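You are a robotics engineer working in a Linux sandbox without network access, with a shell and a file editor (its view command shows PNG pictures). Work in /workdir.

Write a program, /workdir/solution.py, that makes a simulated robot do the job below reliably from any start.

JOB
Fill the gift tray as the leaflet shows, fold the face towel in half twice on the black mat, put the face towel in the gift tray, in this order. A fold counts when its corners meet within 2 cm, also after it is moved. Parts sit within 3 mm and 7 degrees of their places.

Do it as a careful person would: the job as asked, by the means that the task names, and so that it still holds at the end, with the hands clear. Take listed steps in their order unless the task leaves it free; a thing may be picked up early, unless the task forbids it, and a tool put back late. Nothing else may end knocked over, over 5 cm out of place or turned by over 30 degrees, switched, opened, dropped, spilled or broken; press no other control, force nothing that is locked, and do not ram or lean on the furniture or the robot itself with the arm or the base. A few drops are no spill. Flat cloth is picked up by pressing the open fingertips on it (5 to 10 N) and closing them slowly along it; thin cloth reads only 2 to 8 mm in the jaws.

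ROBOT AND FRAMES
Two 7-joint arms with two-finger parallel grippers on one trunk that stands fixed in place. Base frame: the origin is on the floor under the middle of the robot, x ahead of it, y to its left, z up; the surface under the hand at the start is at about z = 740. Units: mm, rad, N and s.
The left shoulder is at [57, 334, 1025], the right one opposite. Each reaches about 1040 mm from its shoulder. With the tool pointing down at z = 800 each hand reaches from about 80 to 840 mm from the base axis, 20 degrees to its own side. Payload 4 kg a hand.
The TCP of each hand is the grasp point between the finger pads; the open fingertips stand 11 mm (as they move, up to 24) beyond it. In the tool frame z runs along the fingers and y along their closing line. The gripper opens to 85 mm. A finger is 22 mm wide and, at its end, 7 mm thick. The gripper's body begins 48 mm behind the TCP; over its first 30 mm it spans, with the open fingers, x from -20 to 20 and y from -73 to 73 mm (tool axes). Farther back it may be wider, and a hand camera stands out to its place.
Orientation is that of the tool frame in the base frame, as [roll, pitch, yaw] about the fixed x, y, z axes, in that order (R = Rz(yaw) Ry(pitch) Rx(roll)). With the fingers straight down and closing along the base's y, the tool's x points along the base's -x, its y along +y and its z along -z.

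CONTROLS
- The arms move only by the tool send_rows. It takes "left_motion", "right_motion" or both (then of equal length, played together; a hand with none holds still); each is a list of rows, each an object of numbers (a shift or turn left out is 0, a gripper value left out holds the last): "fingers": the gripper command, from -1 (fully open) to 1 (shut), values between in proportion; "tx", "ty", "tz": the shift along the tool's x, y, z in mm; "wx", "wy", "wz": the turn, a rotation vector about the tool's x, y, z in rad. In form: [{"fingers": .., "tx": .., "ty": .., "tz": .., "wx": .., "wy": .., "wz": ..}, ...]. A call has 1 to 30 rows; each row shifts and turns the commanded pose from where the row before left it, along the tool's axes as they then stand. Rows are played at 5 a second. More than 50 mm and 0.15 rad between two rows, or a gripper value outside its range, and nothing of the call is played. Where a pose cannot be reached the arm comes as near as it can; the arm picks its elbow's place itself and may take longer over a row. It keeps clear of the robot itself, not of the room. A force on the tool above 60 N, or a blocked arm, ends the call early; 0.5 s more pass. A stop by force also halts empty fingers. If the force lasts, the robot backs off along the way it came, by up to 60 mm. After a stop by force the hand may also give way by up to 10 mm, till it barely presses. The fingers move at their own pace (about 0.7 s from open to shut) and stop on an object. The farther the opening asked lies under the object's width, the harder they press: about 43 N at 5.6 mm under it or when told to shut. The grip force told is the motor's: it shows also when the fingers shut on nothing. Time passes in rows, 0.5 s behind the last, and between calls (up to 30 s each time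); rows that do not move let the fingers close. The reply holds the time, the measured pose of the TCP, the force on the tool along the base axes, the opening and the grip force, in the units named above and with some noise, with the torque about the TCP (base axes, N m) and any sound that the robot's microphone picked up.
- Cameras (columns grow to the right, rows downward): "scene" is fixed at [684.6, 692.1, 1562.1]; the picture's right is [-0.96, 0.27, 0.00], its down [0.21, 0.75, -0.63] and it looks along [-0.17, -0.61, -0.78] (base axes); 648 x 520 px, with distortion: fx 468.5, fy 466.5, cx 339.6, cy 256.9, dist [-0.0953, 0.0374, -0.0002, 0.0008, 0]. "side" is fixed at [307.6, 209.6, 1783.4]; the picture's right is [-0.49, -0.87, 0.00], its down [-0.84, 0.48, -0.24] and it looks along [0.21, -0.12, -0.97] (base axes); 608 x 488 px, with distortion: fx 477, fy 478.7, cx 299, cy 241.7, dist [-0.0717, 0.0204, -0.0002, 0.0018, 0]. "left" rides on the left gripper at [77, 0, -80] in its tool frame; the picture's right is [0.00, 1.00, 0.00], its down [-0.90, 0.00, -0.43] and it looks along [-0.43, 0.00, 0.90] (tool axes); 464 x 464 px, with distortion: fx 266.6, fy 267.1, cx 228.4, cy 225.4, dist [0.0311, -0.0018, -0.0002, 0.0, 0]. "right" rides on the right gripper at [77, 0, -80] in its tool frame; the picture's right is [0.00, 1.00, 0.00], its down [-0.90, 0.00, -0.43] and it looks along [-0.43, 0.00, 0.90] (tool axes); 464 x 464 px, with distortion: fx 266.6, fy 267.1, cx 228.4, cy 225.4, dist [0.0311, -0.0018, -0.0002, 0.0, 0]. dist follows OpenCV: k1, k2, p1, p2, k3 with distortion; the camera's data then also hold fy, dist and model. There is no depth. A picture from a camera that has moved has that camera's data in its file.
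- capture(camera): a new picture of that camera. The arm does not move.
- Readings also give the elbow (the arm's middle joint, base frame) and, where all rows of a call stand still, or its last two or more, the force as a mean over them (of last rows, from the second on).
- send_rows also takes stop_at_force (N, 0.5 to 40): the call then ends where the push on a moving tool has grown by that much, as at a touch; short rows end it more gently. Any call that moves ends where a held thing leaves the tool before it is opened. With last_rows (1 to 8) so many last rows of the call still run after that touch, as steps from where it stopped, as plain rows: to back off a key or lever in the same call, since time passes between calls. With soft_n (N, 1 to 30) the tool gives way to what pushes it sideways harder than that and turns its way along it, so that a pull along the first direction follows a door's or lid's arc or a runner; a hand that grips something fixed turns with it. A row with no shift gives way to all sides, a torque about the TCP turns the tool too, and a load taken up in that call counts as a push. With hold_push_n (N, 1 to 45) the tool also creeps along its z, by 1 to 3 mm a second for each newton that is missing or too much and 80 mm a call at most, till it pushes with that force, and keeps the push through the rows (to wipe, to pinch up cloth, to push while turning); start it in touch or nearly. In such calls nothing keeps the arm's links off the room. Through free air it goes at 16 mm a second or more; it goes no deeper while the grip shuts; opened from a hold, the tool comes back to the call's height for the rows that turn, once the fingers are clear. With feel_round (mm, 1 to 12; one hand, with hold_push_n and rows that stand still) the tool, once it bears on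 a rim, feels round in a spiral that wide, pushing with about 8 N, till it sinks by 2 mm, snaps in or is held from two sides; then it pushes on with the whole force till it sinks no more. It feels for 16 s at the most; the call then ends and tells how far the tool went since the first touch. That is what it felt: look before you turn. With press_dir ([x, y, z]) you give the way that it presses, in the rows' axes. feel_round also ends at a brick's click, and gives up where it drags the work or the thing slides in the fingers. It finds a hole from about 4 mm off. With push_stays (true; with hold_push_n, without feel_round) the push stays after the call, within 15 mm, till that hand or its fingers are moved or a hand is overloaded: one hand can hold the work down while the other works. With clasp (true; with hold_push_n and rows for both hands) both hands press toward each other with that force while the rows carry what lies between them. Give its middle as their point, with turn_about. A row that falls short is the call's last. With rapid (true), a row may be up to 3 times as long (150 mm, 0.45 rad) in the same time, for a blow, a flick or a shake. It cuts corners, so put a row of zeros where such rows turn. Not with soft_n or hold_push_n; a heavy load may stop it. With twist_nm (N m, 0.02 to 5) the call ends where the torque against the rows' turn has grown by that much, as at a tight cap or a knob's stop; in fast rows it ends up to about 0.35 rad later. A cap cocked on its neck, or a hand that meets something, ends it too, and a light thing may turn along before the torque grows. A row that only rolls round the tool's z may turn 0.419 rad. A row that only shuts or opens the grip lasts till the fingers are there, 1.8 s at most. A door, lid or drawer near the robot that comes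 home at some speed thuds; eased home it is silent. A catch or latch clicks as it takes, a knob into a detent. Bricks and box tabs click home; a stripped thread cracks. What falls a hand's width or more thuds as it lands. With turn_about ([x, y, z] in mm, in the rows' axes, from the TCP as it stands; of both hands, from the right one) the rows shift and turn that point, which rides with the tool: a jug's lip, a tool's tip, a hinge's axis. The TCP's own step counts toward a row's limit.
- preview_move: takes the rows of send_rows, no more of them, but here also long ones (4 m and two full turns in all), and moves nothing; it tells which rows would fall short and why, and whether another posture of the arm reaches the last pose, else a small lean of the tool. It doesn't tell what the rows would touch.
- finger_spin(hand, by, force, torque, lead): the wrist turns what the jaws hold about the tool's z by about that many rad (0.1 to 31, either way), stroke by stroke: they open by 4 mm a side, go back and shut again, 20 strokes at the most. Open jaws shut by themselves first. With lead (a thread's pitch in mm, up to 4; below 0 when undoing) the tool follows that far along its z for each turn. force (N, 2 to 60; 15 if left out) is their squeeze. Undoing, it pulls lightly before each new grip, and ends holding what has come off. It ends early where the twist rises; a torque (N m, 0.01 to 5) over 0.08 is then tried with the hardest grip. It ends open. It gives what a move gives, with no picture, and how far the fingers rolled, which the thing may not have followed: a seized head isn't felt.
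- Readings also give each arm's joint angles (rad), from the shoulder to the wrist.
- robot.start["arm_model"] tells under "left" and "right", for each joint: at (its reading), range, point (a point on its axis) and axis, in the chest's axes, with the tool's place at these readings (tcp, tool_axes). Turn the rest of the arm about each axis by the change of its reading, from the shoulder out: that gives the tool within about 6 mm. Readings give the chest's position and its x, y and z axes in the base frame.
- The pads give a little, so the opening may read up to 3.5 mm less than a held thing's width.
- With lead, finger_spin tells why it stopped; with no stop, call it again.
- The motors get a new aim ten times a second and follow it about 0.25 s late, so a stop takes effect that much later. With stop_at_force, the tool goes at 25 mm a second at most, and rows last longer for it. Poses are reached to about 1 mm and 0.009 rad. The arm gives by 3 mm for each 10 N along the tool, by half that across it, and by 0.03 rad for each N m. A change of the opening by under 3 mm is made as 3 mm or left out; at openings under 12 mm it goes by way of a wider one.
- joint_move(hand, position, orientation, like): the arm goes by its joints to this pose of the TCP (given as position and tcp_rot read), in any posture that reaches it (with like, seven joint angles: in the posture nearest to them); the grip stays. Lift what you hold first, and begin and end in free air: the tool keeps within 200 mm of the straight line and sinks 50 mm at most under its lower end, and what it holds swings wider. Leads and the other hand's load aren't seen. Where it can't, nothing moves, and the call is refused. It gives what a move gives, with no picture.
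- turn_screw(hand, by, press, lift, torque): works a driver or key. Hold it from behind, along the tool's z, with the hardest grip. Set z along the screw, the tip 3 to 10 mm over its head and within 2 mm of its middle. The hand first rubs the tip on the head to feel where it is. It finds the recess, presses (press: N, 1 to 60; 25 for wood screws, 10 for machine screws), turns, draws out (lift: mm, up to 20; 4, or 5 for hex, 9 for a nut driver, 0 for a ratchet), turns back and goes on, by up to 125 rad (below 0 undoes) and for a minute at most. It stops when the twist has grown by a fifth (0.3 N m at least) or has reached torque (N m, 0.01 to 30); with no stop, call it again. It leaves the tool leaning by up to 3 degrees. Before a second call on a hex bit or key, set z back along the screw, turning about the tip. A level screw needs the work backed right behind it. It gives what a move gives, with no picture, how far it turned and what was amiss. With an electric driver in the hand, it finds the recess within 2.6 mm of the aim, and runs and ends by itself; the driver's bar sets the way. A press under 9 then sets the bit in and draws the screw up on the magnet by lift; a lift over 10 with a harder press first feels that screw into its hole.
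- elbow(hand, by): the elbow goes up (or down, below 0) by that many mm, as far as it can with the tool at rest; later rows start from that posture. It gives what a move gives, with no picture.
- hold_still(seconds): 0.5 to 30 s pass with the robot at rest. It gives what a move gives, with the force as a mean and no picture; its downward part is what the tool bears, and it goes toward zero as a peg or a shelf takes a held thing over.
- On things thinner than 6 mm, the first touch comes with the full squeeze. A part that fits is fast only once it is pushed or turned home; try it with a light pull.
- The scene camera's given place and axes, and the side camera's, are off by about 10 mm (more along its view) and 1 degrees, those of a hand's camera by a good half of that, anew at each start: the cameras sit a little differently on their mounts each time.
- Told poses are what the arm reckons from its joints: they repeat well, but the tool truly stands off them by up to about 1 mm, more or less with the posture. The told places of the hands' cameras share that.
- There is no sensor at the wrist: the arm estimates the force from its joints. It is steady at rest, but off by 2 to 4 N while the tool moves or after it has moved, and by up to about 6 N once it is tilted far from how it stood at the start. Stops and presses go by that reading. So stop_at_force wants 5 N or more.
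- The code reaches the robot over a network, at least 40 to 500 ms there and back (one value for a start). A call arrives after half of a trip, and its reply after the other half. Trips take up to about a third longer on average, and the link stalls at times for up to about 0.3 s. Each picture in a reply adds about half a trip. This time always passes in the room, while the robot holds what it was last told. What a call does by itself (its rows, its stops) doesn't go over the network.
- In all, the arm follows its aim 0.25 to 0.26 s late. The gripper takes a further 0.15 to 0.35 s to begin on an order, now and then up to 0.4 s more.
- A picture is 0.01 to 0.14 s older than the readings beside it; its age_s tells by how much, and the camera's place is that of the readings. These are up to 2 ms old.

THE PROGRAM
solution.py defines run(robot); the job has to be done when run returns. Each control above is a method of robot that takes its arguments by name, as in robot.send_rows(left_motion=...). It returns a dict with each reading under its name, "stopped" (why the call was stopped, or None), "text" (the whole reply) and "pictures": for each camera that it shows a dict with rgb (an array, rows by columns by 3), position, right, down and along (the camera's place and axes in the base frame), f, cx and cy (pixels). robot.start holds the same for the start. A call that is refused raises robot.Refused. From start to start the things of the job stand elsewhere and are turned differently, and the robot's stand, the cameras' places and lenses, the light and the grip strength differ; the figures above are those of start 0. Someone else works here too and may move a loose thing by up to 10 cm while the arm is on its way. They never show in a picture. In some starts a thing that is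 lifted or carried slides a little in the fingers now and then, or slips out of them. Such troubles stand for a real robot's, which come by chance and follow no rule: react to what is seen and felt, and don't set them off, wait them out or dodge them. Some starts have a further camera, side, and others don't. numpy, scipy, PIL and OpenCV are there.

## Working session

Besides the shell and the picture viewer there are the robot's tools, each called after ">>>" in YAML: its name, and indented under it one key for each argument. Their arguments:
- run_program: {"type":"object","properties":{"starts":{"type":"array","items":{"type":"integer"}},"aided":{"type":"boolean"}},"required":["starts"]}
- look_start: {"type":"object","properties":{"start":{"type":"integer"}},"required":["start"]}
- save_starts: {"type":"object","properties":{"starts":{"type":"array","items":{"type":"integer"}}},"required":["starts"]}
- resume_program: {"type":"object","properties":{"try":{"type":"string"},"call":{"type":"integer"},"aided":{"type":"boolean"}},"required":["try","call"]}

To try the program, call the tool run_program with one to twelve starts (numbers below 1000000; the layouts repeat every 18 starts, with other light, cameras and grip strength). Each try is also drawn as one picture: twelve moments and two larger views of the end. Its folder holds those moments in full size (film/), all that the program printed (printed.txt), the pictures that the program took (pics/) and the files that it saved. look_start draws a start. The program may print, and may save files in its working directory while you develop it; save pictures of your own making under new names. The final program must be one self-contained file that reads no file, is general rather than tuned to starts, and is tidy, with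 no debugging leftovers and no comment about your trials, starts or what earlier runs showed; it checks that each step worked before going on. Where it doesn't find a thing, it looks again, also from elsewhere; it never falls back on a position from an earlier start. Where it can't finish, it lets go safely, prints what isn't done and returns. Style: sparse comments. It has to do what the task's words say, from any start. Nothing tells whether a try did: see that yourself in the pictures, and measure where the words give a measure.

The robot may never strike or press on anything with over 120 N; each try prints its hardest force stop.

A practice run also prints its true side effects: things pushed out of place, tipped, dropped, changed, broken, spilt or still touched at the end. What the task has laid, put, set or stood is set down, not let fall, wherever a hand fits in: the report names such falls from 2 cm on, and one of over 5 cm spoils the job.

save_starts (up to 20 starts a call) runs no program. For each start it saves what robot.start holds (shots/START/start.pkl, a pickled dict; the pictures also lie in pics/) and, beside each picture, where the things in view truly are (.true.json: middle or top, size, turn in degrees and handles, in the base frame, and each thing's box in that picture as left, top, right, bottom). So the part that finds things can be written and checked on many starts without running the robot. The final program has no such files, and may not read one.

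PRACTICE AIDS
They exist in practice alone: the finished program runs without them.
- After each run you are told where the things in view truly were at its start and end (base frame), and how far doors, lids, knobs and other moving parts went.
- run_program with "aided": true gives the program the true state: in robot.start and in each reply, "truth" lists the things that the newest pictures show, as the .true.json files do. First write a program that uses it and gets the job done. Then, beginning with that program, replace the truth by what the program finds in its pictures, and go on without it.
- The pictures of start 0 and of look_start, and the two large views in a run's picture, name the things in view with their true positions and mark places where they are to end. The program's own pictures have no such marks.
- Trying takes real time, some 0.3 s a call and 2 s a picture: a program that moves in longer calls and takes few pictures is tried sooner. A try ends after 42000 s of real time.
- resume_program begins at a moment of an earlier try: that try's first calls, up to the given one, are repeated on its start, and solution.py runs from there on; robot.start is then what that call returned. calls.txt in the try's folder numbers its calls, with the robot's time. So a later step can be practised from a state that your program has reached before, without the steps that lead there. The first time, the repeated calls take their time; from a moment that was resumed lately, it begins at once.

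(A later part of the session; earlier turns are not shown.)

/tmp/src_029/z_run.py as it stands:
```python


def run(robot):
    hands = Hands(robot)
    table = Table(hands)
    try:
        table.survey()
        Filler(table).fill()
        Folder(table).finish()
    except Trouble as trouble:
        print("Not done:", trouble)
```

```bash
cd /workdir && cat src/f_fill.py
```

```text
# ---------------------------------------------------------------- filling the tray

CARRY_Z = 845.0     # of a carried part's lowest point


@dataclass(frozen=True)
class Grip:
    side: str
    hand: np.ndarray
    width: float
    swing: float = 0.0      # the turn about the closing line that stands the part up


def hand_at(place, yaw, lean, sway=0.0):
    """A hand that leans about its closing line and sways across it."""
    return np.r_[place, yaw, lean * heading(yaw) + sway * across(heading(yaw))]


def turned(hand, by, swing=0.0):
    ahead = heading(hand[3])
    return hand_at(hand[:3], hand[3] + by, hand[4:] @ ahead + swing, hand[4:] @ across(ahead))


class Filler:
    def __init__(self, table):
        self.table, self.hands = table, table.hands
        self.held = self.spot = None
        self.failed = []    # the grips tried since a part was last taken

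    def fill(self):
        """Put in the parts that are missing, in the leaflet's order, until all are seen to sit."""
        for _ in range(3):
            for part in PARTS:
                self.put_in(part)
            self.table.check_pockets()
            if len(self.table.filled) == len(PARTS):
                return
        raise Trouble("the parts do not stay in their pockets")

    def put_in(self, part):
        unsure = part in self.table.places and self.table.is_seated(part)
        for _ in range(16):
            if part in self.table.filled:
                return
            try:
                self.advance(part, unsure)
                unsure = not is_upright(self.table.places[part])
            except Trouble as trouble:
                print(f"{part.name}: {trouble}")
                unsure = True
                insist(self.withdraw, part)
        if part not in self.table.filled:
            raise Trouble(f"the {part.name} does not come to sit in its pocket")

    def withdraw(self, part):
        """Bring the hands up after a step has failed, setting down what they still hold."""
        for side in SIDES:
            hands, here = self.hands, self.hands.pose(side)
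            if hands.holds(side):
                self.set_aside(side, part)
            elif here[2] < OVER_Z:
                hands.move({side: at_height(here, OVER_Z)}, step=25)

    def advance(self, part, unsure):
        """Take a part one step nearer to its pocket."""
        table = self.table
        if not unsure:
            table.spot_parts(table.refresh())
        if unsure or part not in table.places:
            table.search(part)
            if table.is_seated(part):
                table.filled.append(part)
                return
        if self.grip_for_pocket(part) is None:
            self.relay(part)
        if (grip := self.grip_for_pocket(part)) is not None:
            self.insert(part, grip)

    # -- choosing a grip

    def cost(self, side, hand, width, part):
        """How awkward a hand's pose is; infinite where it cannot be taken up."""
        if not (is_handy(side, hand) and NEAREST < stretch(side, hand) < REACH):
            return np.inf
        local = gripper_points(width + 20)
        points = to_base(hand, local)
        leeway = np.clip(5 - self.table.border_gap(points, self.table.places.get(part)).min(), 0, 22)
        gap = min(self.table.gap(points, part, leeway).min(), (points[local[:, 2] > 40, 2] - TABLE_Z).min() - 8)
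        roll = SIGN[side] * (hand[3] - azimuth(side, hand))
        if gap < 1:
            return np.inf
        again = sum(grip.side == side and norm(grip.hand[:3] - hand[:3]) < 25 and abs(grip.hand[3] - hand[3]) < 0.5
                    for grip in self.failed[-4:])
        return 120 / min(gap, 25) + 15 * leeway + 25 * norm(hand[4:]) ** 2 + 0.6 * abs(roll - 1.2) + 8 * again

    def standing_grips(self, side, part, leans, tips):
        """(cost, grip) for the ways to take a standing part with the fingertips that high up it."""
        q = self.table.places[part]
        ways = [(q[3] + PI / 2, PI, part.box[0]), (q[3], PI, part.box[1])] if part.box else [(0, PI / 12, 2 * part.radius)]
        for (yaw, period, width), lean in product(ways, leans):
            for turn in wrist_yaws(side, q, yaw, period):
                hand = hand_at(to_base(q, (0, 0, tips + tip_length(width))), turn, lean)
                yield self.cost(side, hand, width, part) + 15 * abs(lean), Grip(side, hand, width)

    def fallen_grips(self, side, part):
        """(cost, grip) for the ways to take a fallen part and stand it up, or else only to move it."""
        q = self.table.places[part]
        turn, middle, hull = turn_of(q), part.middle(q), part.hull(q)
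        for top in [turn[:, 2], -turn[:, 2], turn[:, 0], -turn[:, 0]] if part.box else [turn[:, 2]]:
            tilt = np.arccos(np.clip(top[2], -1, 1))
            if part.box and tilt > 1.8:
                continue
            swing = tilt - PI / 2 * (tilt > 2.3)
            point = middle - top * (part.height / 2 - min(0.4 * part.height, 28)) * (tilt < 2.3)
            floor = max(self.table.floor_at(point[:2]), hull[:, 2].min())
            ways = [(swing, swing / 2 + more, 0.0) for more in np.arange(-0.25, 0.26, 0.125)]
            ways += product([0.0], np.arange(-0.75, 0.76, 0.25), [0.0] if part.box else np.arange(-0.5, 0.51, 0.25))
            for yaw, (swing, slant, sway) in product(wrist_yaws(side, middle, angle_of(top), PI / (6 if tilt > 2.9 else 1)), ways):
                sense = np.sign(np.cos(yaw - angle_of(top)) + 1e-6)
                hand = hand_at(point, yaw, -sense * slant, sway)
                width = np.ptp(hull @ turn_of(hand)[:, 1])
                low = to_base(hand, gripper_points(width + 20 * abs(sway)))[:, 2].min()
                hand[:3] = to_base(hand, (0, 0, max(tip_length(width) - 8, (floor + 2 - low) / turn_of(hand)[2, 2])))
                grip = Grip(side, hand, width, sense * swing)
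                if (cost := self.cost(side, hand, width, part)) < np.inf:
                    yield cost + self.placing(part, grip)[0] + 90 * (swing == 0), grip

    def grip_for_pocket(self, part):
        """The right hand's grip, if it can take the part straight from above."""
        q = self.table.places[part]
        if not is_upright(q) or abs(q[2] - TABLE_Z) > 8 or stretch("right", pose(q, OVER_Z)) > REACH - 30:
            return None
        cost, grip = cheapest(option for option in self.standing_grips("right", part, [0.0], part.hold_from)
                              if not part.box or option[1].width == part.box[0])
        return grip if cost < 20 else None

    def free_spot(self, part):
        """Where to stand a part so that both hands can get at it."""
        table = self.table
        spots = Grid(table.mat[:2] + (-165, -300), table.mat[:2] + (130, 260), 12).xy.reshape(-1, 2)
        spots = spots[(np.abs(box_gap(table.mat, MAT_SIZE, spots)) > part.radius + 8)
                      & (box_gap(table.tray, TRAY_SIZE, spots) > 0)]
        room = table.gap(flat(spots, TABLE_Z), part)
        far = np.max([norm(spots - shoulder(side)[:2]) for side in SIDES], 0)
        edge = np.maximum(table.mat[0] - 100 - spots[:, 0], 0)
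        return spots[np.argmax(np.minimum(room, 85) - 0.03 * far - np.maximum(far - 640, 0) - 0.1 * edge)]

    def placing(self, part, grip):
        """(cost, hand's pose) to set a part down at the free spot."""
        spot, options = self.spot, []
        for yaw in wrist_yaws(grip.side, spot, grip.hand[3], PI / 8):
            hand = turned(grip.hand, yaw - grip.hand[3], grip.swing)
            q = carried(self.table.places[part], grip.hand, hand)
            hand[:3] += (part.resting(q, spot, self.table.floor_at(spot)) - q)[:3]
            options.append((self.cost(grip.side, hand, grip.width, part) + abs(yaw - grip.hand[3]), hand))
        return cheapest(options)

    # -- moving a part

    def measure(self, part, grip):
        """Look at a part from the side and then along the grip, and return the grip as it then is."""
        table, side = self.table, grip.side
        before = table.places[part]
        self.failed.append(grip)
        aside = SIGN[side] * (1.4 if SIGN[side] * (grip.hand[3] - azimuth(side, grip.hand)) < 1.4 else -1.4)
        views = table.views_round(side, part.middle(before)[:2], grip.hand[3] + np.array([aside, 0]))
        spins = np.arange(-0.3, 0.31, 0.1) if part.box and is_upright(before) else [0]
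        score, q = likeliest(best_shift(views, part, before + [0, 0, 0, spin, 0, 0], 21, 3) for spin in spins)
        if is_upright(q) and abs(q[2] - TABLE_Z) < 4:
            q[2] = table.floor_at(q[:2])
        q, share = max((fit_part(views, part, start) for start in (before, best_shift(views, part, q, 3, 1)[1])),
                       key=lambda item: item[1])
        last = min(best_shift(views[-1:], part, q, 3, 3)[0], best_shift(views, part, q, 3, 3)[0])
        log("measure", side, part.name, score, share, last, q, error(part, q))  #D
        if share < 0.3 or last < 0.12:
            raise Trouble("it is not where it was")
        table.places[part] = q
        shift = part.middle(q) - part.middle(before)
        spin = q[3] - before[3] if is_upright(q) else 0.0
        return replace(grip, hand=turned(grip.hand + np.r_[shift, 0, 0, 0], spin))

    def take(self, part, grip):
        """Close the fingers on a part. It is then noted where it is in the hand."""
        side, hands, q = grip.side, self.hands, self.table.places[part]
        fingers = to_base(grip.hand, gripper_points(grip.width + 20))[:, 2].min()
        over = raised(grip.hand, part.hull(q)[:, 2].max() + 10 - fingers)
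        hands.move({side: [at_height(grip.hand, max(OVER_Z, over[2])), over]}, {side: grip.width + 20})
        if hands.move({side: grip.hand}, step=5, stop_at_force=7):
            raise Trouble("something is in the fingers' way")
        hands.settle(side, grip.hand)
        hands.grip({side: 0})
        log("   took", hands.width(side), hands.read(side, "grip_force"))  #D
        if abs(hands.width(side) - grip.width + 1) > (3.5 if is_upright(q) else 9):
            hands.grip({side: min(grip.width + 25, OPEN)})
            raise Trouble("the fingers did not close on it")
        self.held, self.failed = carried(q, hands.pose(side), np.zeros(6)), []
        if not part.box or is_upright(q):
            self.held[1] -= part.middle(self.held)[1]

    def held_pose(self, side):
        return carried(self.held, np.zeros(6), self.hands.pose(side))

    def carry(self, side, part, goal):
        """Lift the held part, take it across and bring it down to the hand's goal."""
        hands = self.hands
        drop = max(-part.hull(carried(self.held, np.zeros(6), q * [0, 0, 0, 1, 1, 1]))[:, 2].min()
                   for q in (hands.pose(side), goal))
        try:
            hands.travel({side: goal}, CARRY_Z + drop)
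            test_drop(self, side, part)  #D
        except Slip:
            self.table.places[part] = pose(hands.pose(side), TABLE_Z)
            raise

    def set_down(self, side, part, goal):
        hands, width = self.hands, self.hands.width(side)
        self.carry(side, part, raised(goal, 22))
        hands.move({side: raised(goal, -12)}, step=3.5, stop_at_force=5)
        log("   down", hands.pose(side) - goal)  #D
        q = self.held_pose(side)
        hands.grip({side: width + 20}, 2)
        hands.move({side: at_height(hands.pose(side), OVER_Z)}, step=25)
        xy = part.middle(q)[:2]
        if part.box and abs(turn_of(q)[2, 1]) < 0.2:
            q = pose(xy, 0, angle_of(turn_of(q)[:, 1]) - PI / 2)
        self.table.places[part] = pose(xy, self.table.floor_at(xy), q[3]) if is_upright(q) else q

    def set_aside(self, side, part):
        self.table.places[part], self.spot = self.held_pose(side), self.free_spot(part)
        goal = self.placing(part, Grip(side, self.hands.pose(side), self.hands.width(side)))[1]
        try:
            self.table.make_room(side, goal)
            self.set_down(side, part, goal)
        except Slip as slip:
            print(f"{part.name}: {slip}")

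    def relay(self, part):
        """Stand a part where the right hand can take it from above."""
        self.spot = self.free_spot(part)
        if is_upright(self.table.places[part]):
            options = [option for side in SIDES for option in
                       self.standing_grips(side, part, np.arange(-0.6, 0.61, 0.1), max(20, part.height - 58))]
        else:
            options = [option for side in SIDES for option in self.fallen_grips(side, part)]
        cost, grip = cheapest(options)
        log("relay", part.name, cost, grip and (grip.side, grip.hand, grip.swing))  #D
        if cost == np.inf:
            raise Trouble("neither hand can get at it")
        self.table.make_room(grip.side, self.spot)
        grip = self.measure(part, grip)
        goal = self.placing(part, grip)[1]
        self.take(part, grip)
        self.set_down(grip.side, part, goal)

    def pocket_yaw(self, part):
        """The hand's yaw over a pocket: jaws across the row, and if it may be, the camera over the empty ones."""
        pocket = self.table.pocket(part)

        def cost(yaw):
            hand = pose(pocket, pocket[2] + part.hold_from + 22, yaw)
            gap = self.table.border_gap(to_base(hand, gripper_points(50))).min()
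            return max(25 - gap, 0) + 5 * (np.cos(yaw - pocket[3] - PI / 2) < 0)

        return min(wrist_yaws("right", pocket, pocket[3] + PI / 2, PI), key=cost)

    def over_pocket(self, part, height):
        """The right hand's pose that holds the part's foot that high over the floor of its pocket."""
        pocket = self.table.pocket(part)
        hand = np.r_[0, 0, 0, self.pocket_yaw(part), pocket[4:]]
        hand[:3] = to_base(pocket, (0, 0, height)) - to_base(hand, self.held[:3])
        return hand

    def aim(self, part):
        """Look at the held part and the tray. False if the tray is not where the hand is."""
        view, q = self.hands.look("right"), self.held_pose("right")
        log("   held", error(part, q))  #D
        hull = part.hull(q)
        before = self.table.pocket(part)
        seen = self.table.follow_tray(view, [np.vstack([hull, hull - (0, 0, 6)])])
        return seen and norm(self.table.pocket(part)[:2] - before[:2]) < 4

    def approach(self, part):
        """Bring the held part just over its pocket."""
        for _ in range(3):
            self.table.make_room("right", self.table.pocket(part))
            self.carry("right", part, self.over_pocket(part, CARRY_Z - self.table.pocket(part)[2]))
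            if self.aim(part):
                self.hands.move({"right": self.over_pocket(part, POCKET_DEPTH + 14)}, step=25)
                return self.hands.settle("right", self.over_pocket(part, POCKET_DEPTH + 10))
            self.table.find_tray_again()
        raise Trouble("the tray does not stay in its place")

    def sink(self, part):
        """Lower the held part until it bears on something, and return its height over the pocket's floor."""
        here, home = self.hands.pose("right"), self.over_pocket(part, 0)
        self.hands.move({"right": at_height(here, home[2] - 7)}, step=3, stop_at_force=6)
        log("   in", self.hands.pose("right") - home, self.hands.read("right", "ft_force"))  #D
        return self.hands.pose("right")[2] - home[2]

    def insert(self, part, grip):
        table, hands = self.table, self.hands
        self.take(part, self.measure(part, grip))
        for feel in (False, True):
            self.approach(part)
            height = self.sink(part)
            if feel and height > 14:
                hands.play({"right": [hands.pose("right")] * 5}, hold_push_n=8, feel_round=4)
                height = self.sink(part)
            if -5 < height <= 14:
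                break
        else:
            raise Trouble("it does not go into its pocket")
        hands.grip({"right": grip.width + 14}, 2)
        hands.move({"right": at_height(hands.pose("right"), OVER_Z)}, step=25)
        table.places[part] = table.pocket(part)
        view = hands.look("right")
        table.follow_tray(view, [part.hull(table.places[part])])
        if not table.sits(part, [view]):
            raise Trouble("it does not sit in its pocket")
        table.filled.append(part)
```

```bash
cd /workdir && cat src/i_fold.py src/z_run.py src/g_cloth.py
```

```text
# ---------------------------------------------------------------- folding the towel

HELD_WIDTH = {"left": 130.0, "right": 126.5}    # folded once, as each hand sees it while it holds the edge
LEAD = 10.0         # of the upper layer in the first fold: half of what the inner layers gain in the second
UNROLL = 41.0       # how far beyond the fingers a held edge comes to lie
PINCH_LINE = 52.0   # of the second fold's pinch, from the open side
# After each fold, the lengths and widths that the towel has if its corners meet.
FOLDED_SIZE = {1: ((345, 372), (118, 134)), 2: ((170, 195), (118, 137))}
FULL_GRIP = 8.7     # the least opening of jaws that have all four layers
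CARRY = {"line": 36.0, "opening": 60.0, "push": 7}


def arc(start, end, height):
    return [raised(start + (end - start) * (1 - np.cos(angle)) / 2, height * np.sin(angle))
            for angle in np.linspace(0.5, PI, 8)]


class Folder:
    def __init__(self, table):
        self.table, self.hands, self.cloth = table, table.hands, Cloth(table)
        self.spreader = Spreader(self.cloth)
        self.folds, self.place, self.regripped = 0, None, False

    def finish(self):
        self.table.refresh()
        self.table.cloth = np.zeros((0, 2))
        for _ in range(70):
            try:
                if self.advance():
                    return
            except Trouble as trouble:
                print("face towel:", trouble)
                insist(self.cloth.let_go)
        raise Trouble("the face towel does not come to lie folded in the tray")

    def advance(self):
        """Take the towel one step on. True once it lies folded in the tray."""
        if self.folds == 0:
            return self.first_fold(self.spreader.spread())
        if self.folds == 1:
            return self.second_fold(self.inspect("left"))
        self.table.find_tray_again()
        packet = self.inspect("right")
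        if box_gap(self.table.tray, TRAY_SIZE, packet.centre) > 0:
            return self.put_in_tray(packet)
        log("   out of bay", box_gap(self.bay(), BAY_SIZE, packet.points).max(), to_local(self.bay(), flat(packet.box(), 750))[:, :2].round().tolist())  #D
        if box_gap(self.bay(), BAY_SIZE, packet.points).max() > 12:
            self.folds = 0
            raise Trouble("it hangs over the tray's rim")
        return True

    def bay(self):
        return np.r_[to_base(self.table.tray, (BAY_X, 0, -BAY_DEPTH)), self.table.tray[3:]]

    def inspect(self, side):
        """The towel's outline, if it is as it should be after the folds made so far."""
        folds, self.folds = self.folds, 0
        for _ in range(2):
            outline = self.cloth.overview(self.place + (40, 0), 1010, 742 + 8 * folds, side)
            near, self.place = norm(outline.centre - self.place) < 40, outline.centre
            if near and outline.seen.all():
                break
        ways, size = outline.axes()
        short, long = ways[np.argsort(size)]
        length = outline.width(outline.centre, long)
        widths = [outline.width(outline.centre + end * (length / 2 - 35) * long, short) for end in (-1, 1)]
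        log(("", "STRIP", "PACKET")[folds], size, length, np.array(widths), outline.area / np.prod(size), layers(folds, outline))  #D
        (shortest, longest), (narrowest, widest) = FOLDED_SIZE[folds]
        if not (shortest < length < longest and all(narrowest < width < widest for width in widths)
                and outline.area > 0.87 * np.prod(size)):
            raise Trouble("its corners do not meet")
        self.folds = folds
        return outline

    def creep(self, sides, back, miss_of):
        """Bring the held edge on until it is where it belongs, or comes no nearer."""
        misses = np.nan_to_num([miss_of(side) for side in sides])
        for _ in range(3):
            log("   creep", misses, *[self.hands.pose(side)[:2] for side in sides], towel_truth())  #D
            if misses.max() < 3.5:
                return
            here = {side: self.hands.pose(side) for side in sides}
            there = {side: shifted(here[side], -miss * back) for side, miss in zip(sides, np.clip(misses, 0, 30))}
            self.cloth.sweep([{side: raised((here[side] + there[side]) / 2, 16) for side in sides}, there], 8)
            seen = np.array([miss_of(side) for side in sides])
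            misses = np.where(np.isnan(seen), misses / 2, seen * (seen < 0.7 * misses))

    def first_fold(self, outline):
        """Bring the far corners onto the near ones."""
        cloth, hands = self.cloth, self.hands
        (back, left), _ = outline.axes()
        note_order()  #D
        for side, xy in zip(SIDES, outline.box()[[2, 1]]):
            cloth.take_corner(side, outline.corner_near(xy, 22), -SIGN[side] * left)
        left = unit(hands.pose("left")[:2] - hands.pose("right")[:2])
        back = -across(left)
        taut = {side: shifted(at_height(hands.pose(side), PINCH_Z + 13), 10 * back) for side in SIDES}
        cloth.move(taut, 8)
        cloth.move({side: arc(q, shifted(q, (UNROLL + 42 - TOWEL_SHORT) * back - LEAD * left), 78) for side, q in taut.items()}, 15)

        def miss(side):
            line = hands.pose(side)[:2] - 18 * SIGN[side] * left
            return 2 * (cloth.outline(side, self.table.floor_at(line) + 4).width(line, back) - HELD_WIDTH[side])

        self.creep(SIDES, back, miss)
        self.folds, self.place = 1, (hands.pose("left")[:2] + hands.pose("right")[:2]) / 2 + 25 * back
        log("folding", hands.pose("left")[:3], hands.pose("right")[:3])  #D
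        cloth.release(*SIDES)

    def second_fold(self, strip):
        """Bring the left end onto the right one."""
        cloth, hands = self.cloth, self.hands
        (back, left), _ = strip.axes()
        lower, upper = (strip.square_corner(xy, (way, -back)) for xy, way in zip(strip.box()[[0, 3]], (-left, left)))
        cloth.pinch("left", Pinch(upper + PINCH_LINE * back - 16 * left, -back, 44.0, 2, -0.1 * left))
        log("   ends", lower, upper, towel_truth())  #D

        # Drawing it a little to the left leaves room for a hand between it and the gifts.
        room = min(part.gap(q, flat(lower + 40 * back + 14 * left, q[2] + 20)) for part, q in self.table.places.items())
        pull = np.clip(80 - room, 4, 30) * left
        start, lower = shifted(raised(hands.pose("left"), 8), pull), lower + 14 * left + pull

        def path():
            return arc(start, pose(lower + PINCH_LINE * back + (UNROLL + 13) * left, PINCH_Z + 26, start[3]), 108)

        def miss(side):
            return cloth.outline(side, 749).reach(hands.pose(side)[:2] - 20 * heading(start[3]), -left) - UNROLL - 5

        self.folds = 0
        cloth.move({"left": [start] + path()[:5]}, 18)
        guess = lower  #D
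        lower = cloth.outline("left").square_corner(lower, (-left, -back))
        log("   lower corner", guess, lower, towel_truth())  #D
        cloth.move({"left": path()[5:]}, 15)
        self.creep(["left"], left, miss)
        log("folding", hands.pose("left")[:3])  #D
        self.folds, self.place = 2, hands.pose("left")[:2] + 50 * left + 12 * back
        cloth.release("left", towards=-left)

    def over_bay(self, turn, ahead=0.0, height=0.0, tilt=0.0):
        """The right hand's pose over where the towel's corners are to lie, turned by `turn` from the tray."""
        bay = self.bay()
        way = bay[3] - (64 - CARRY["line"]) / 310
        place = to_base(bay, (-75 + CARRY["opening"] / 2, 60 - CARRY["line"], height + 32))
        near = azimuth("right", bay) - np.mean(WRIST_TURN)
        return pose(place[:2] + ahead * heading(way), place[2], near + wrap(way + turn - near), tilt * heading(way))

    def put_in_tray(self, packet):
        """Take the towel by its four corners and lay it in the bay, the closed end towards the gifts."""
        cloth, hands, table = self.cloth, self.hands, self.table
        (back, left), _ = packet.axes()
        corner = packet.square_corner(packet.box()[0], (-left, -back))
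        pinch = Pinch(corner + CARRY["line"] * back + (CARRY["opening"] / 2 - 8) * left, -back, CARRY["opening"], 4, 16.8 / CARRY["opening"] * left, CARRY["push"])

        def awkward(q):
            laid = self.over_bay(q[3] - angle_of(left))
            roll = abs(laid[3] - azimuth("right", laid) + np.mean(WRIST_TURN))
            return 100 * max(roll - 2.3, 0) + max(8 - table.border_gap(to_base(laid, gripper_points(60))).min(), 0)

        q = cheapest((cost + awkward(q), q) for cost, q in cloth.pinch_poses("right", pinch))[1]
        self.folds, turn = 0, q[3] - angle_of(left)
        cloth.pinch("right", pinch, q)
        log("   pinched", towel_truth(hands) and layers())  #D
        start = hands.pose("right")
        cloth.move({"right": raised(start, 30)}, 8)
        log("   lifted", hands.width("right"), CARRY)  #D
        self.regripped = hands.width("right") < FULL_GRIP and not self.regripped
        if self.regripped:
            cloth.move({"right": raised(start, 4)}, 8)
            cloth.release_stack("right", left)
            self.folds = 2
            return
        cloth.move({"right": [shifted(raised(start, 136 * np.sin(angle)), 95 * (1 - np.cos(angle)) * left)
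                              for angle in (0.4, 0.8, 1.2)] + [shifted(raised(start, 260), 110 * left)]}, 20)
        for stop in ((110, 260, 0.2), (30, 300), (-50, 300)):
            cloth.move({"right": self.over_bay(turn, *stop)}, 25, slack=80)
            if table.follow_tray(cloth.look_past("right"), least_share=0.48):
                break
        else:
            raise Trouble("the tray is not where it was")
        log("   hanging", hands.width("right"), layers())  #D
        way = ((110, 260, 0.2), (134, 158, 0.2), (95, 124, 0.2), (52, 82, 0.2), (14, 40, 0.05), (0, 18, 0.05))
        cloth.move({"right": [self.over_bay(turn, *stop) for stop in way]}, 14)
        cloth.move({"right": self.over_bay(turn, 0, -12, 0.05)}, 4, stop_at_force=5)
        log("   laid", hands.pose("right") - self.over_bay(turn), hands.width("right"), towel_truth(hands) and layers())  #D
        cloth.release_stack("right", heading(self.bay()[3]))
        self.folds, self.place = 2, self.bay()[:2]


def run(robot):
    table = Table(Hands(robot))
    filler, folder = Filler(table), Folder(table)
    steps = [("find the mat and the gift tray", table.survey),
             ("fill the gift tray", filler.fill),
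             ("fold the face towel twice and put it in the gift tray", folder.finish),
             ("see that the gifts still sit in their pockets", filler.fill)]
    for done, (_, step) in enumerate(steps):
        try:
            step()
        except Trouble as trouble:
            print(f"Stopped: {trouble}. Not done: {'; '.join(name for name, _ in steps[done:])}.")
            return
    print("Done.")


# ---------------------------------------------------------------- the towel in pictures

TOWEL_SHORT, TOWEL_LONG = 250.0, 350.0
CLOTH_Z = 746.0


@dataclass(frozen=True)
class Corner:
    place: np.ndarray
    inward: np.ndarray
    flaw: float     # 0 for a sharp right angle with straight sides, over 4 for a poor one
    angle: float = PI / 2
    held_by: str = None


def towel_image(view):
    """0 to 1: how much of each pixel is towel."""
    yellow, chroma = view.tint(*TOWEL_TINT), view.sat * view.val
    usual = np.median(chroma[yellow > 0.9]) if (yellow > 0.9).any() else 1.0
    not_wood = band(1 - view.rgb[..., 2] / (view.rgb[..., 1] + 1e-3), 0.32, 9, 0.06)
    return band(view.hue, *TOWEL_TINT[:2], 4) * np.minimum(chroma / min(0.8 * usual, 0.3), not_wood)


class Outline:
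    """The towel's outline on the plane at z, counterclockwise, a point to every 2 mm."""

    def __init__(self, view, centre, z=CLOTH_Z):
        self.view, self.z = view, z
        grid = Grid(np.subtract(centre, 400), np.add(centre, 400), 1.6)
        towel, seen = grid.plan([view], towel_image, z)
        contours = cv2.findContours((towel > 0.5).astype(np.uint8), cv2.RETR_EXTERNAL, cv2.CHAIN_APPROX_NONE)[0]
        cells = max(contours, key=cv2.contourArea, default=np.zeros((1, 1, 2), np.int32))
        self.area = cv2.contourArea(cells) * grid.cell ** 2
        if self.area < 2500:
            raise Unseen("it is not to be seen")
        cells = cells[::-1 if cv2.contourArea(cells, True) < 0 else 1, 0]
        ring = gaussian_filter1d(grid.low + cells * grid.cell, 1.2, axis=0, mode="wrap")
        run = np.r_[0, np.cumsum(norm(np.diff(ring, axis=0)))]
        self.points = np.stack([np.interp(np.arange(0, run[-1], 2.0), run, column) for column in ring.T], -1)
        seen = cv2.erode(seen.astype(np.uint8), np.ones((5, 5)))
        self.seen = sample(seen.astype(np.float32), grid.cells(self.points)) > 0.99
        self.centre = self.points.mean(0)

    def corners(self):
        points, count = self.points, len(self.points)
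        back, ahead = (unit(np.roll(points, shift, 0) - points) for shift in (9, -9))
        sharpness = np.where(np.sum(across(ahead) * back, 1) > 0, np.sum(back * ahead, 1), -1)
        found = []
        for i in np.flatnonzero((sharpness == maximum_filter1d(sharpness, 17, mode="wrap")) & (sharpness > -0.75)):
            arms = [(i + sense * np.arange(4, 21)) % count for sense in (-1, 1)]
            if not self.seen[i]:
                continue
            middles = [points[arm].mean(0) for arm in arms]
            ways = [unit(points[arm[9:]].mean(0) - points[arm[:8]].mean(0)) for arm in arms]
            bent = sum(np.std(points[arm] @ across(way)) for arm, way in zip(arms, ways))
            angle = np.arccos(np.clip(ways[0] @ ways[1], -1, 1))
            normals = across(np.array(ways))
            meet = np.linalg.lstsq(normals, np.sum(normals * middles, 1), rcond=0.1)[0]
            blunt = norm(meet - points[i])
            inward = unit(middles[0] + middles[1] - 2 * points[i]) if blunt > 6 else unit(ways[0] + ways[1])
            found.append(Corner(meet if blunt < 6 else points[i] - inward, inward,
                                abs(angle - PI / 2) / 0.17 + bent / 0.7 + max(blunt - 2, 0) / 1.5, angle))
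        return sorted(found, key=lambda corner: corner.flaw)

    def corner_near(self, xy, within):
        near = [corner for corner in self.corners() if norm(corner.place - xy) < within]
        return min(near, key=lambda corner: corner.flaw + norm(corner.place - xy) * 4 / within, default=None)

    def edge_share(self, start, end):
        """How much of the way between two places runs along an edge of the cloth that is in view."""
        way = unit(end - start)
        along, aside = np.arange(40, norm(end - start) - 40, 3.0), np.arange(-16, 16.1, 1.0)
        uv = self.view.project(flat(start + along[:, None, None] * way + aside[:, None] * across(way), self.z + 3))
        shade = gaussian_filter1d(np.log(sample(self.view.rgb, uv).sum(-1) + 0.1), 1.5, axis=0)
        slope = np.abs(shade[:, 3:] - shade[:, :-3])
        seen = sample(self.view.clear, uv).min(1) > 0.99
        total = 0 * slope[0]
        for row in np.minimum(slope[seen] / 0.1, 1):
            total = np.maximum(total, maximum_filter1d(total, 3) - 0.3) + row
        return total.max() / max(seen.sum(), 40)

    def box(self):
        """The four corners of the smallest rectangle round it: near right, far right, far left, near left."""
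        corners = cv2.boxPoints(cv2.minAreaRect(self.points.astype(np.float32))).astype(float)
        return corners[np.argsort(angle_of(corners - corners.mean(0)))]

    def axes(self):
        """The directions of its box, away from the robot and to the left, and its size along them."""
        box = self.box()
        sides = np.array([box[1] - box[0], box[3] - box[0]])
        return unit(sides), norm(sides)

    def reach(self, origin, way, within=12.0):
        """How far the cloth reaches from a place in a direction; NaN if its edge there is not in view."""
        offsets = self.points[self.seen] - origin
        ahead = offsets[np.abs(offsets @ across(way)) < within] @ way
        ahead = ahead[ahead > max(ahead.max(initial=0) - 8, 10)]
        return np.median(ahead) if len(ahead) > 3 else np.nan

    def width(self, origin, way):
        return self.reach(origin, way) + self.reach(origin, -way)

    def square_corner(self, near, ways):
        """Where two edges meet near a place, given the directions in which they face."""
        inside = near - 36 * np.sum(ways, 0)
        misses = np.nan_to_num([self.reach(inside, way, 14) - 36 for way in ways])
        return near + (misses * (np.abs(misses) < 25)) @ np.array(ways)
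```

```bash
cd /workdir && cat src/h_towel.py
```

```text
# ---------------------------------------------------------------- holding cloth

PINCH_Z = 768.5     # of the TCP, with the fingertips on one layer
HANG_Z = 1190.0
DEPTH = 14.0        # of a pinch from the edge that the jaws close across
INSET = 20.0        # of a pinch from the corner


@dataclass(frozen=True)
class Pinch:
    place: np.ndarray
    ridge: np.ndarray       # the jaws close across this direction
    opening: float = 36.0
    layers: int = 1
    tilt: tuple = (0.0, 0.0)
    push: float = 7.0


def corner_pinches(corner):
    """The ways to take a corner: across either of its edges, or across its tip if that is folded."""
    if corner.angle < 1.15:
        return [Pinch(corner.place + 30 * corner.inward, corner.inward, 44.0)]
    ridges = {sense: heading(angle_of(corner.inward) + sense * min(corner.angle, 2.0) / 2) for sense in (1, -1)}
    return [Pinch(corner.place + INSET * ridge - sense * DEPTH * across(ridge), ridge) for sense, ridge in ridges.items()]


class Cloth:
    """Looking at the towel, and taking, moving and letting go of it."""

    def __init__(self, table):
        self.table, self.hands = table, table.hands
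        self.trail = {}     # for each hand that holds cloth, the angle from its yaw to where the cloth runs
        self.released = None

    def outline(self, side, z=CLOTH_Z):
        hidden = [part.hull(q) for part, q in self.table.places.items()]
        hidden += [to_base(self.hands.pose(other), gripper_points(10)[:-24]) for other in self.trail if other != side]
        return Outline(self.hands.look(side).without(hidden), self.hands.pose(side)[:2], z)

    def look_past(self, side):
        """A view without the cloth that this hand holds."""
        view = self.hands.look(side)
        towel = cv2.erode((towel_image(view) > 0.3).astype(np.uint8), np.ones((5, 5)))
        view.clear[cv2.dilate(towel, np.ones((13, 13))) > 0] = 0
        return view

    def overview(self, xy, height=1140.0, z=CLOTH_Z, side="left"):
        """The outline from a hand that goes over xy."""
        goal = self.table.outlook(side, xy, height)
        if not self.trail:
            self.table.make_room(side, goal, xy - (0, 100 * SIGN[side]))
        self.hands.travel({side: goal}, OVER_Z, {side: OPEN}, 80)
        outline = self.outline(side, z)
        log("overview", outline.area, outline.box().round().astype(int).tolist(), outline.corners()[:5], towel_truth())  #D
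        return outline

    def find(self, xy):
        """The whole outline of the towel, which was last near xy."""
        mat = self.table.mat[:2]
        for place in (xy, mat - (0, 250), mat + (0, 250), mat + (130, 0), mat - (130, 0)):
            try:
                outline = self.overview(place - (35, 0), side=self.nearer_hand(place))
                if outline.seen.all():
                    return outline
                return self.overview(outline.centre - (35, 0), 1180, side=self.nearer_hand(outline.centre))
            except Unseen:
                continue
        raise Unseen("it is not to be seen")

    def nearer_hand(self, xy):
        return "left" if xy[1] > self.table.mat[1] - 90 else "right"

    def pinch_poses(self, side, pinch):
        """(cost, pose) for each way to make a pinch; the camera is best over the ridge."""
        for yaw in wrist_yaws(side, pinch.place, angle_of(pinch.ridge), PI):
            q = leaned(side, pose(pinch.place, PINCH_Z + self.table.floor_at(pinch.place) - MAT_Z, yaw, pinch.tilt))
            q[:2] -= 22 * q[4:]
            gap = self.table.gap(to_base(q, gripper_points(pinch.opening))).min()
            uneven = abs((q[4:] - pinch.tilt) @ across(pinch.ridge))
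            lean = norm(q[4:] - pinch.tilt)
            yield max(8 - gap, 0) + 3 * (heading(yaw) @ pinch.ridge > 0) + 30 * uneven + 40 * lean ** 2, q

    def pinch_pose(self, side, pinch):
        return cheapest(self.pinch_poses(side, pinch))

    def pinch(self, side, pinch, q=None):
        hands, q = self.hands, self.pinch_pose(side, pinch)[1] if q is None else q
        hands.travel({side: raised(q, 16 + 8 * pinch.layers)}, 880, {side: pinch.opening})
        self.trail[side] = wrap(angle_of(pinch.ridge) - q[3])
        if not hands.move({side: raised(q, -14)}, step=4, stop_at_force=5):
            raise Trouble("the fingers found no towel")
        touch = hands.pose(side)  #D
        widths = np.linspace(hands.width(side), 0, int(pinch.opening / 3.6) + 1)[1:]
        if pinch.layers > 2:
            widths = np.r_[[pinch.opening] * 7, widths, [0] * 3]
        hands.play({side: [hands.pose(side)] * len(widths)}, {side: widths}, hold_push_n=pinch.push)
        log("   pinch", side, touch[:3], touch[4:], hands.pose(side)[2], "w", hands.width(side), hands.read(side, "grip_force"), "gap", self.table.gap(to_base(q, gripper_points(pinch.opening))).min())  #D
        if hands.width(side) < 1.5:
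            raise Trouble("the fingers did not get hold of the towel")

    def corner_pinch(self, side, corner, along):
        """(cost, pinch) for a corner; `along` is the edge to be held, or None."""
        options = []
        for pinch in corner_pinches(corner):
            off = 0 if along is None else np.arccos(np.clip(pinch.ridge @ along, -1, 1))
            if along is not None and off < 0.25 and corner.angle > 1.15:
                pinch = replace(pinch, ridge=along)
            liked = pinch.ridge @ (0, -SIGN[side])
            options.append((self.pinch_pose(side, pinch)[0] + 40 * off - liked, pinch))
        return cheapest(options)

    def take_corner(self, side, corner, along=None):
        """Look at a corner from close by, and pinch it."""
        q = self.pinch_pose(side, self.corner_pinch(side, corner, along)[1])[1]
        self.hands.travel({side: at_height(q, 880)}, 880, {side: OPEN})
        close = self.outline(side).corner_near(corner.place, 35)
        log("corner", side, corner, close, corner_truth(close or corner))  #D
        if close is None:
            raise Trouble("the towel's corner is not where it was")
        self.pinch(side, self.corner_pinch(side, close, along)[1])
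        self.trail[side] = wrap(angle_of(close.inward if along is None else along) - self.hands.pose(side)[3])

    def holding(self, side, xy, z, inward):
        """The pose that holds the cloth at xy with the cloth leaving the fingers in that direction."""
        near = self.hands.pose(side)[3] if len(self.trail) > 1 else azimuth(side, xy) + SIGN[side] * np.mean(WRIST_TURN)
        q = pose(xy, z, nearest_yaw(side, xy, near + wrap(angle_of(np.asarray(inward, float)) - self.trail[side] - near)))
        while q[2] < OVER_Z and self.table.gap(to_base(leaned(side, q), gripper_points(45))).min() < 5:
            q = raised(q, 5)
        return q

    def both(self, centre, span, z):
        """Poses for both hands side by side, with the cloth running from one to the other."""
        return {side: self.holding(side, np.add(centre, (0, SIGN[side] * span / 2)), z, (0, -SIGN[side]))
                for side in SIDES}

    def span(self):
        return norm(self.hands.pose("left")[:3] - self.hands.pose("right")[:3])

    def move(self, goals, step=30.0, **options):
        touched = self.hands.move(goals, step=step, **options)
        if any(self.hands.width(side) < 1.5 for side in self.trail):
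            raise Slip("it slipped out of the fingers")
        return touched

    def sweep(self, stops, step=25.0):
        self.move({side: [stop[side] for stop in stops] for side in stops[0]}, step)

    def release(self, *sides, towards=(0.0, 0.0)):
        """Open the fingers. With `towards` the hands move that way, so that no finger pushes the cloth back."""
        hands = self.hands
        for side in sides:
            self.trail.pop(side, None)
        self.released = hands.pose(*sides)[:2] if len(sides) == 1 else None
        shares = np.arange(1, 10) / 9
        hands.play({side: [shifted(hands.pose(side), 24 * share * np.asarray(towards)) for share in shares] for side in sides},
                   {side: hands.width(side) + 40 * shares for side in sides})
        hands.move({side: shifted(raised(hands.pose(side), 36), 20 * np.asarray(towards)) for side in sides}, step=10)
        hands.move({side: raised(hands.pose(side), 80) for side in sides})

    def release_stack(self, side, inward):
        """Let go of several layers: the inner finger pins them down while the outer one moves away."""
        hands = self.hands
        hands.play({side: [hands.pose(side)] * 7}, hold_push_n=7)
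        log("   pressed", hands.pose(side), hands.width(side), hands.read(side, "ft_force"))  #D
        del self.trail[side]
        q, widths = hands.pose(side), np.linspace(hands.width(side), CARRY["opening"], 15)
        sense = np.sign(turn_of(q)[:2, 1] @ inward)
        tips = to_base(q, np.stack([0 * widths, sense * widths / 2, -tip_length(widths)], -1))
        hands.play({side: [q + np.r_[tips[0] - tip, 0, 0, 0] for tip in tips[1:]]}, {side: widths[1:]}, hold_push_n=6)
        hands.move({side: raised(hands.pose(side), 32)}, step=8)
        hands.move({side: raised(hands.pose(side), 80)})

    def let_go(self):
        """After a step has failed: lay down on the mat what the hands still hold, and lift them."""
        hands, centre = self.hands, self.table.mat[:2] + (0, 90)
        for side in [side for side in self.trail if hands.width(side) < 1.5]:
            self.release(side)
        if any(hands.pose(side)[2] > 880 for side in self.trail):
            stops = [(centre + (90, 0), max(hands.pose(side)[2] for side in self.trail)), (centre - (140, 0), PINCH_Z + 28)]
            if len(self.trail) > 1:
                self.sweep([self.both(xy, self.span(), z) for xy, z in stops])
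            else:
                side, = self.trail
                self.table.make_room(side, centre)
                self.sweep([{side: self.holding(side, xy, z, (1, 0))} for xy, z in stops])
        if self.trail:
            self.release(*self.trail)


# ---------------------------------------------------------------- spreading the towel out

class Spreader:
    def __init__(self, cloth):
        self.cloth, self.table, self.hands = cloth, cloth.table, cloth.hands
        self.tried = []

    def right_edge(self):
        """The least y at which the towel and the hands keep clear of the tray."""
        table = self.table
        tray = to_base(table.tray, flat(rectangle(TRAY_SIZE, inset=0)[0]))[:, 1].max()
        parts = max([part.hull(table.pocket(part))[:, 1].max() for part in table.filled], default=-np.inf)
        return max(table.mat[1] - TOWEL_LONG / 2, tray + 24, parts + 44)

    def middle(self):
        return np.array([self.table.mat[0], self.right_edge() + TOWEL_LONG / 2])

    def is_spread(self, outline):
        corners = [outline.corner_near(xy, 22) for xy in outline.box()]
        if any(corner is None for corner in corners):
            return False
        places = np.array([corner.place for corner in corners])
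        misses = norm(places - np.roll(places, -1, 0)) - [TOWEL_SHORT, TOWEL_LONG] * 2
        log("   flat?", corners, misses, outline.area / (TOWEL_LONG * TOWEL_SHORT), places.mean(0) - self.middle())  #D
        return (np.abs(misses).max() < 14 and max(corner.flaw for corner in corners) < 9
                and outline.area > 0.96 * TOWEL_LONG * TOWEL_SHORT and abs(outline.axes()[0][0, 1]) < 0.2
                and norm(places.mean(0) - self.middle()) < 55)

    def spread(self):
        """Bring the towel to lie flat on the mat, a long side towards the robot, and return its outline."""
        for _ in range(8):
            outline = self.cloth.find(self.middle())
            if self.is_spread(outline):
                return outline
            if box_gap(self.table.mat, MAT_SIZE, outline.centre) > 30 or outline.centre[1] < self.right_edge():
                self.fetch(outline)
            elif corners := self.long_side(outline, 8) or self.long_side(self.lay_diagonal(outline), 14):
                self.lay_flat(corners)
            self.cloth.let_go()
        raise Trouble("it does not come to lie flat")

    def fetch(self, outline):
        """Take the towel anywhere and lift it over the mat."""
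        cloth = self.cloth
        places = [xy for xy in Grid(outline.centre - 120, outline.centre + 120, 30).xy.reshape(-1, 2)
                  if cv2.pointPolygonTest(outline.points.astype(np.float32), xy.tolist(), True) > 20]
        pinches = [Pinch(xy, heading(angle), 56.0, 8) for xy in places + [outline.centre] for angle in (0, 0.8, 1.6, 2.4)]
        side, pinch = min(product(SIDES, pinches), key=lambda option: cloth.pinch_pose(*option)[0]
                          + sum(10 for place in self.tried[-3:] if norm(option[1].place - place) < 20))
        self.tried.append(pinch.place)
        self.table.make_room(side, pinch.place, self.middle())
        cloth.pinch(side, pinch)
        cloth.move({side: at_height(self.hands.pose(side), 1130)}, slack=80)

    def loose_corner(self, outline):
        """The corner that is likeliest to be one of the towel's own, and has not just been tried."""
        def cost(corner):
            again = sum(norm(corner.place - place) < 20 for place in self.tried[-3:])
            hung = 0 if self.cloth.released is None else norm(corner.place - self.cloth.released)
            return (corner.flaw - norm(corner.place - outline.centre) / 12 - hung / 25 + 6 * again
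                    + self.cloth.corner_pinch("left", corner, None)[0] / 2)

        corner = min(outline.corners(), key=cost, default=None)
        if corner is None:
            raise Trouble("it shows no corner")
        self.tried.append(corner.place)
        return corner

    def trail_out(self):
        """Hang the towel from the left hand and draw it along the table.

        Returns the corner at its tail or None, and whether it is long enough to be held by the opposite one.
        """
        cloth, table, way = self.cloth, self.table, unit((-0.35, 1))
        start = np.array([table.mat[0] + 25, max(self.right_edge() + 10, table.mat[1] - 60)])
        table.make_room("left", start)
        cloth.move({"left": [raised(self.hands.pose("left"), 60), cloth.holding("left", start, HANG_Z, -way)]})
        cloth.move({"left": cloth.holding("left", start + 400 * way, 965, -way)}, 22)
        self.hands.travel({"right": table.outlook("right", start + 70 * way, 960)}, 960, {"right": OPEN}, 80)
        try:
            outline = cloth.outline("right")
        except Unseen:
            return None, False
        tip = outline.points[np.argmin(outline.points @ way)]
        log("tail", tip, (tip - start) @ way, outline.corner_near(tip, 25), towel_truth())  #D
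        return outline.corner_near(tip, 25), (tip - start) @ way < 128

    def lay_diagonal(self, outline):
        """Get hold of two opposite corners and lay the towel down between them; the right hand keeps its hold."""
        cloth, table, hands = self.cloth, self.table, self.hands
        corner = self.loose_corner(outline)
        for _ in range(5):
            table.make_room("left", corner.place)
            cloth.take_corner("left", corner)
            corner, opposite = self.trail_out()
            if corner and opposite:
                break
            if corner:
                cloth.move({"left": at_height(hands.pose("left") - [0, 40, 0, 0, 0, 0], PINCH_Z + 45)}, 22)
            cloth.let_go()
            corner = corner or self.loose_corner(cloth.find(self.middle()))
        else:
            raise Trouble("its corners do not come apart")
        cloth.take_corner("right", corner)
        span = np.hypot(TOWEL_LONG, TOWEL_SHORT) - 2 * np.hypot(INSET, DEPTH)
        y = min(self.right_edge() + 34 + span, table.mat[1] + 305) - span / 2
        front, middle, back = (np.array([table.mat[0] + x, y]) for x in (-175, -35, 115))
        cloth.move({"right": raised(hands.pose("right"), 40)})
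        cloth.sweep([cloth.both(middle, span - 70, 1010)])
        cloth.move(cloth.both(middle, span, 1010), 4, stop_at_force=6)
        span = cloth.span()
        log("diagonal", span, *[hands.read(side, "ft_force") for side in SIDES], towel_truth(hands))  #D
        cloth.sweep([cloth.both(front, span, 1000), cloth.both(back, span, PINCH_Z + 8)])
        cloth.release("left")
        return cloth.overview(back + (-140, 60), 1060)

    def long_side(self, outline, worst_flaw):
        """For each hand a corner of a long side that nothing covers, or None."""
        corners = [corner for corner in outline.corners() if corner.flaw < worst_flaw]
        for side, trail in self.cloth.trail.items():
            q = self.hands.pose(side)
            corners.append(Corner(q[:2] - INSET * heading(q[3] + trail), heading(q[3] + trail), 0.0, held_by=side))
        options = []
        for left, right in permutations(corners, 2):
            way = left.place - right.place
            off = abs(norm(way) - TOWEL_LONG + 20 * bool(right.held_by))
            if way[1] > 150 and off < (45 if right.held_by else 28):
                share = outline.edge_share(left.place, right.place)
                log("   side", left, right, off, share)  #D
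                if share > 0.7:
                    options.append(((left.flaw + right.flaw) / 60 + off / 150 - share, {"left": left, "right": right}))
        return cheapest(options)[1]

    def lay_flat(self, corners):
        """Take a long side by its corners and draw the towel out on the mat towards the robot."""
        cloth, hands, middle = self.cloth, self.hands, self.middle()
        if "right" in cloth.trail and not corners["right"].held_by:
            cloth.release("right")
        for side in SIDES:
            if side not in cloth.trail:
                cloth.take_corner(side, corners[side], unit(corners[OTHER[side]].place - corners[side].place))
        cloth.move({side: raised(hands.pose(side), 50) for side in SIDES})
        cloth.sweep([cloth.both(middle + (100, 0), 280, 1050)])
        cloth.move(cloth.both(middle + (100, 0), TOWEL_LONG - 2 * INSET + 2, 1050), 4, stop_at_force=6)
        span = cloth.span()
        log("edge", span, *[hands.read(side, "ft_force") for side in SIDES], towel_truth(hands))  #D
        cloth.sweep([cloth.both(middle + (x, 0), span, z) for x, z in ((165, 1010), (-85, 800), (-115, PINCH_Z + 5))])
        cloth.release(*SIDES)
```

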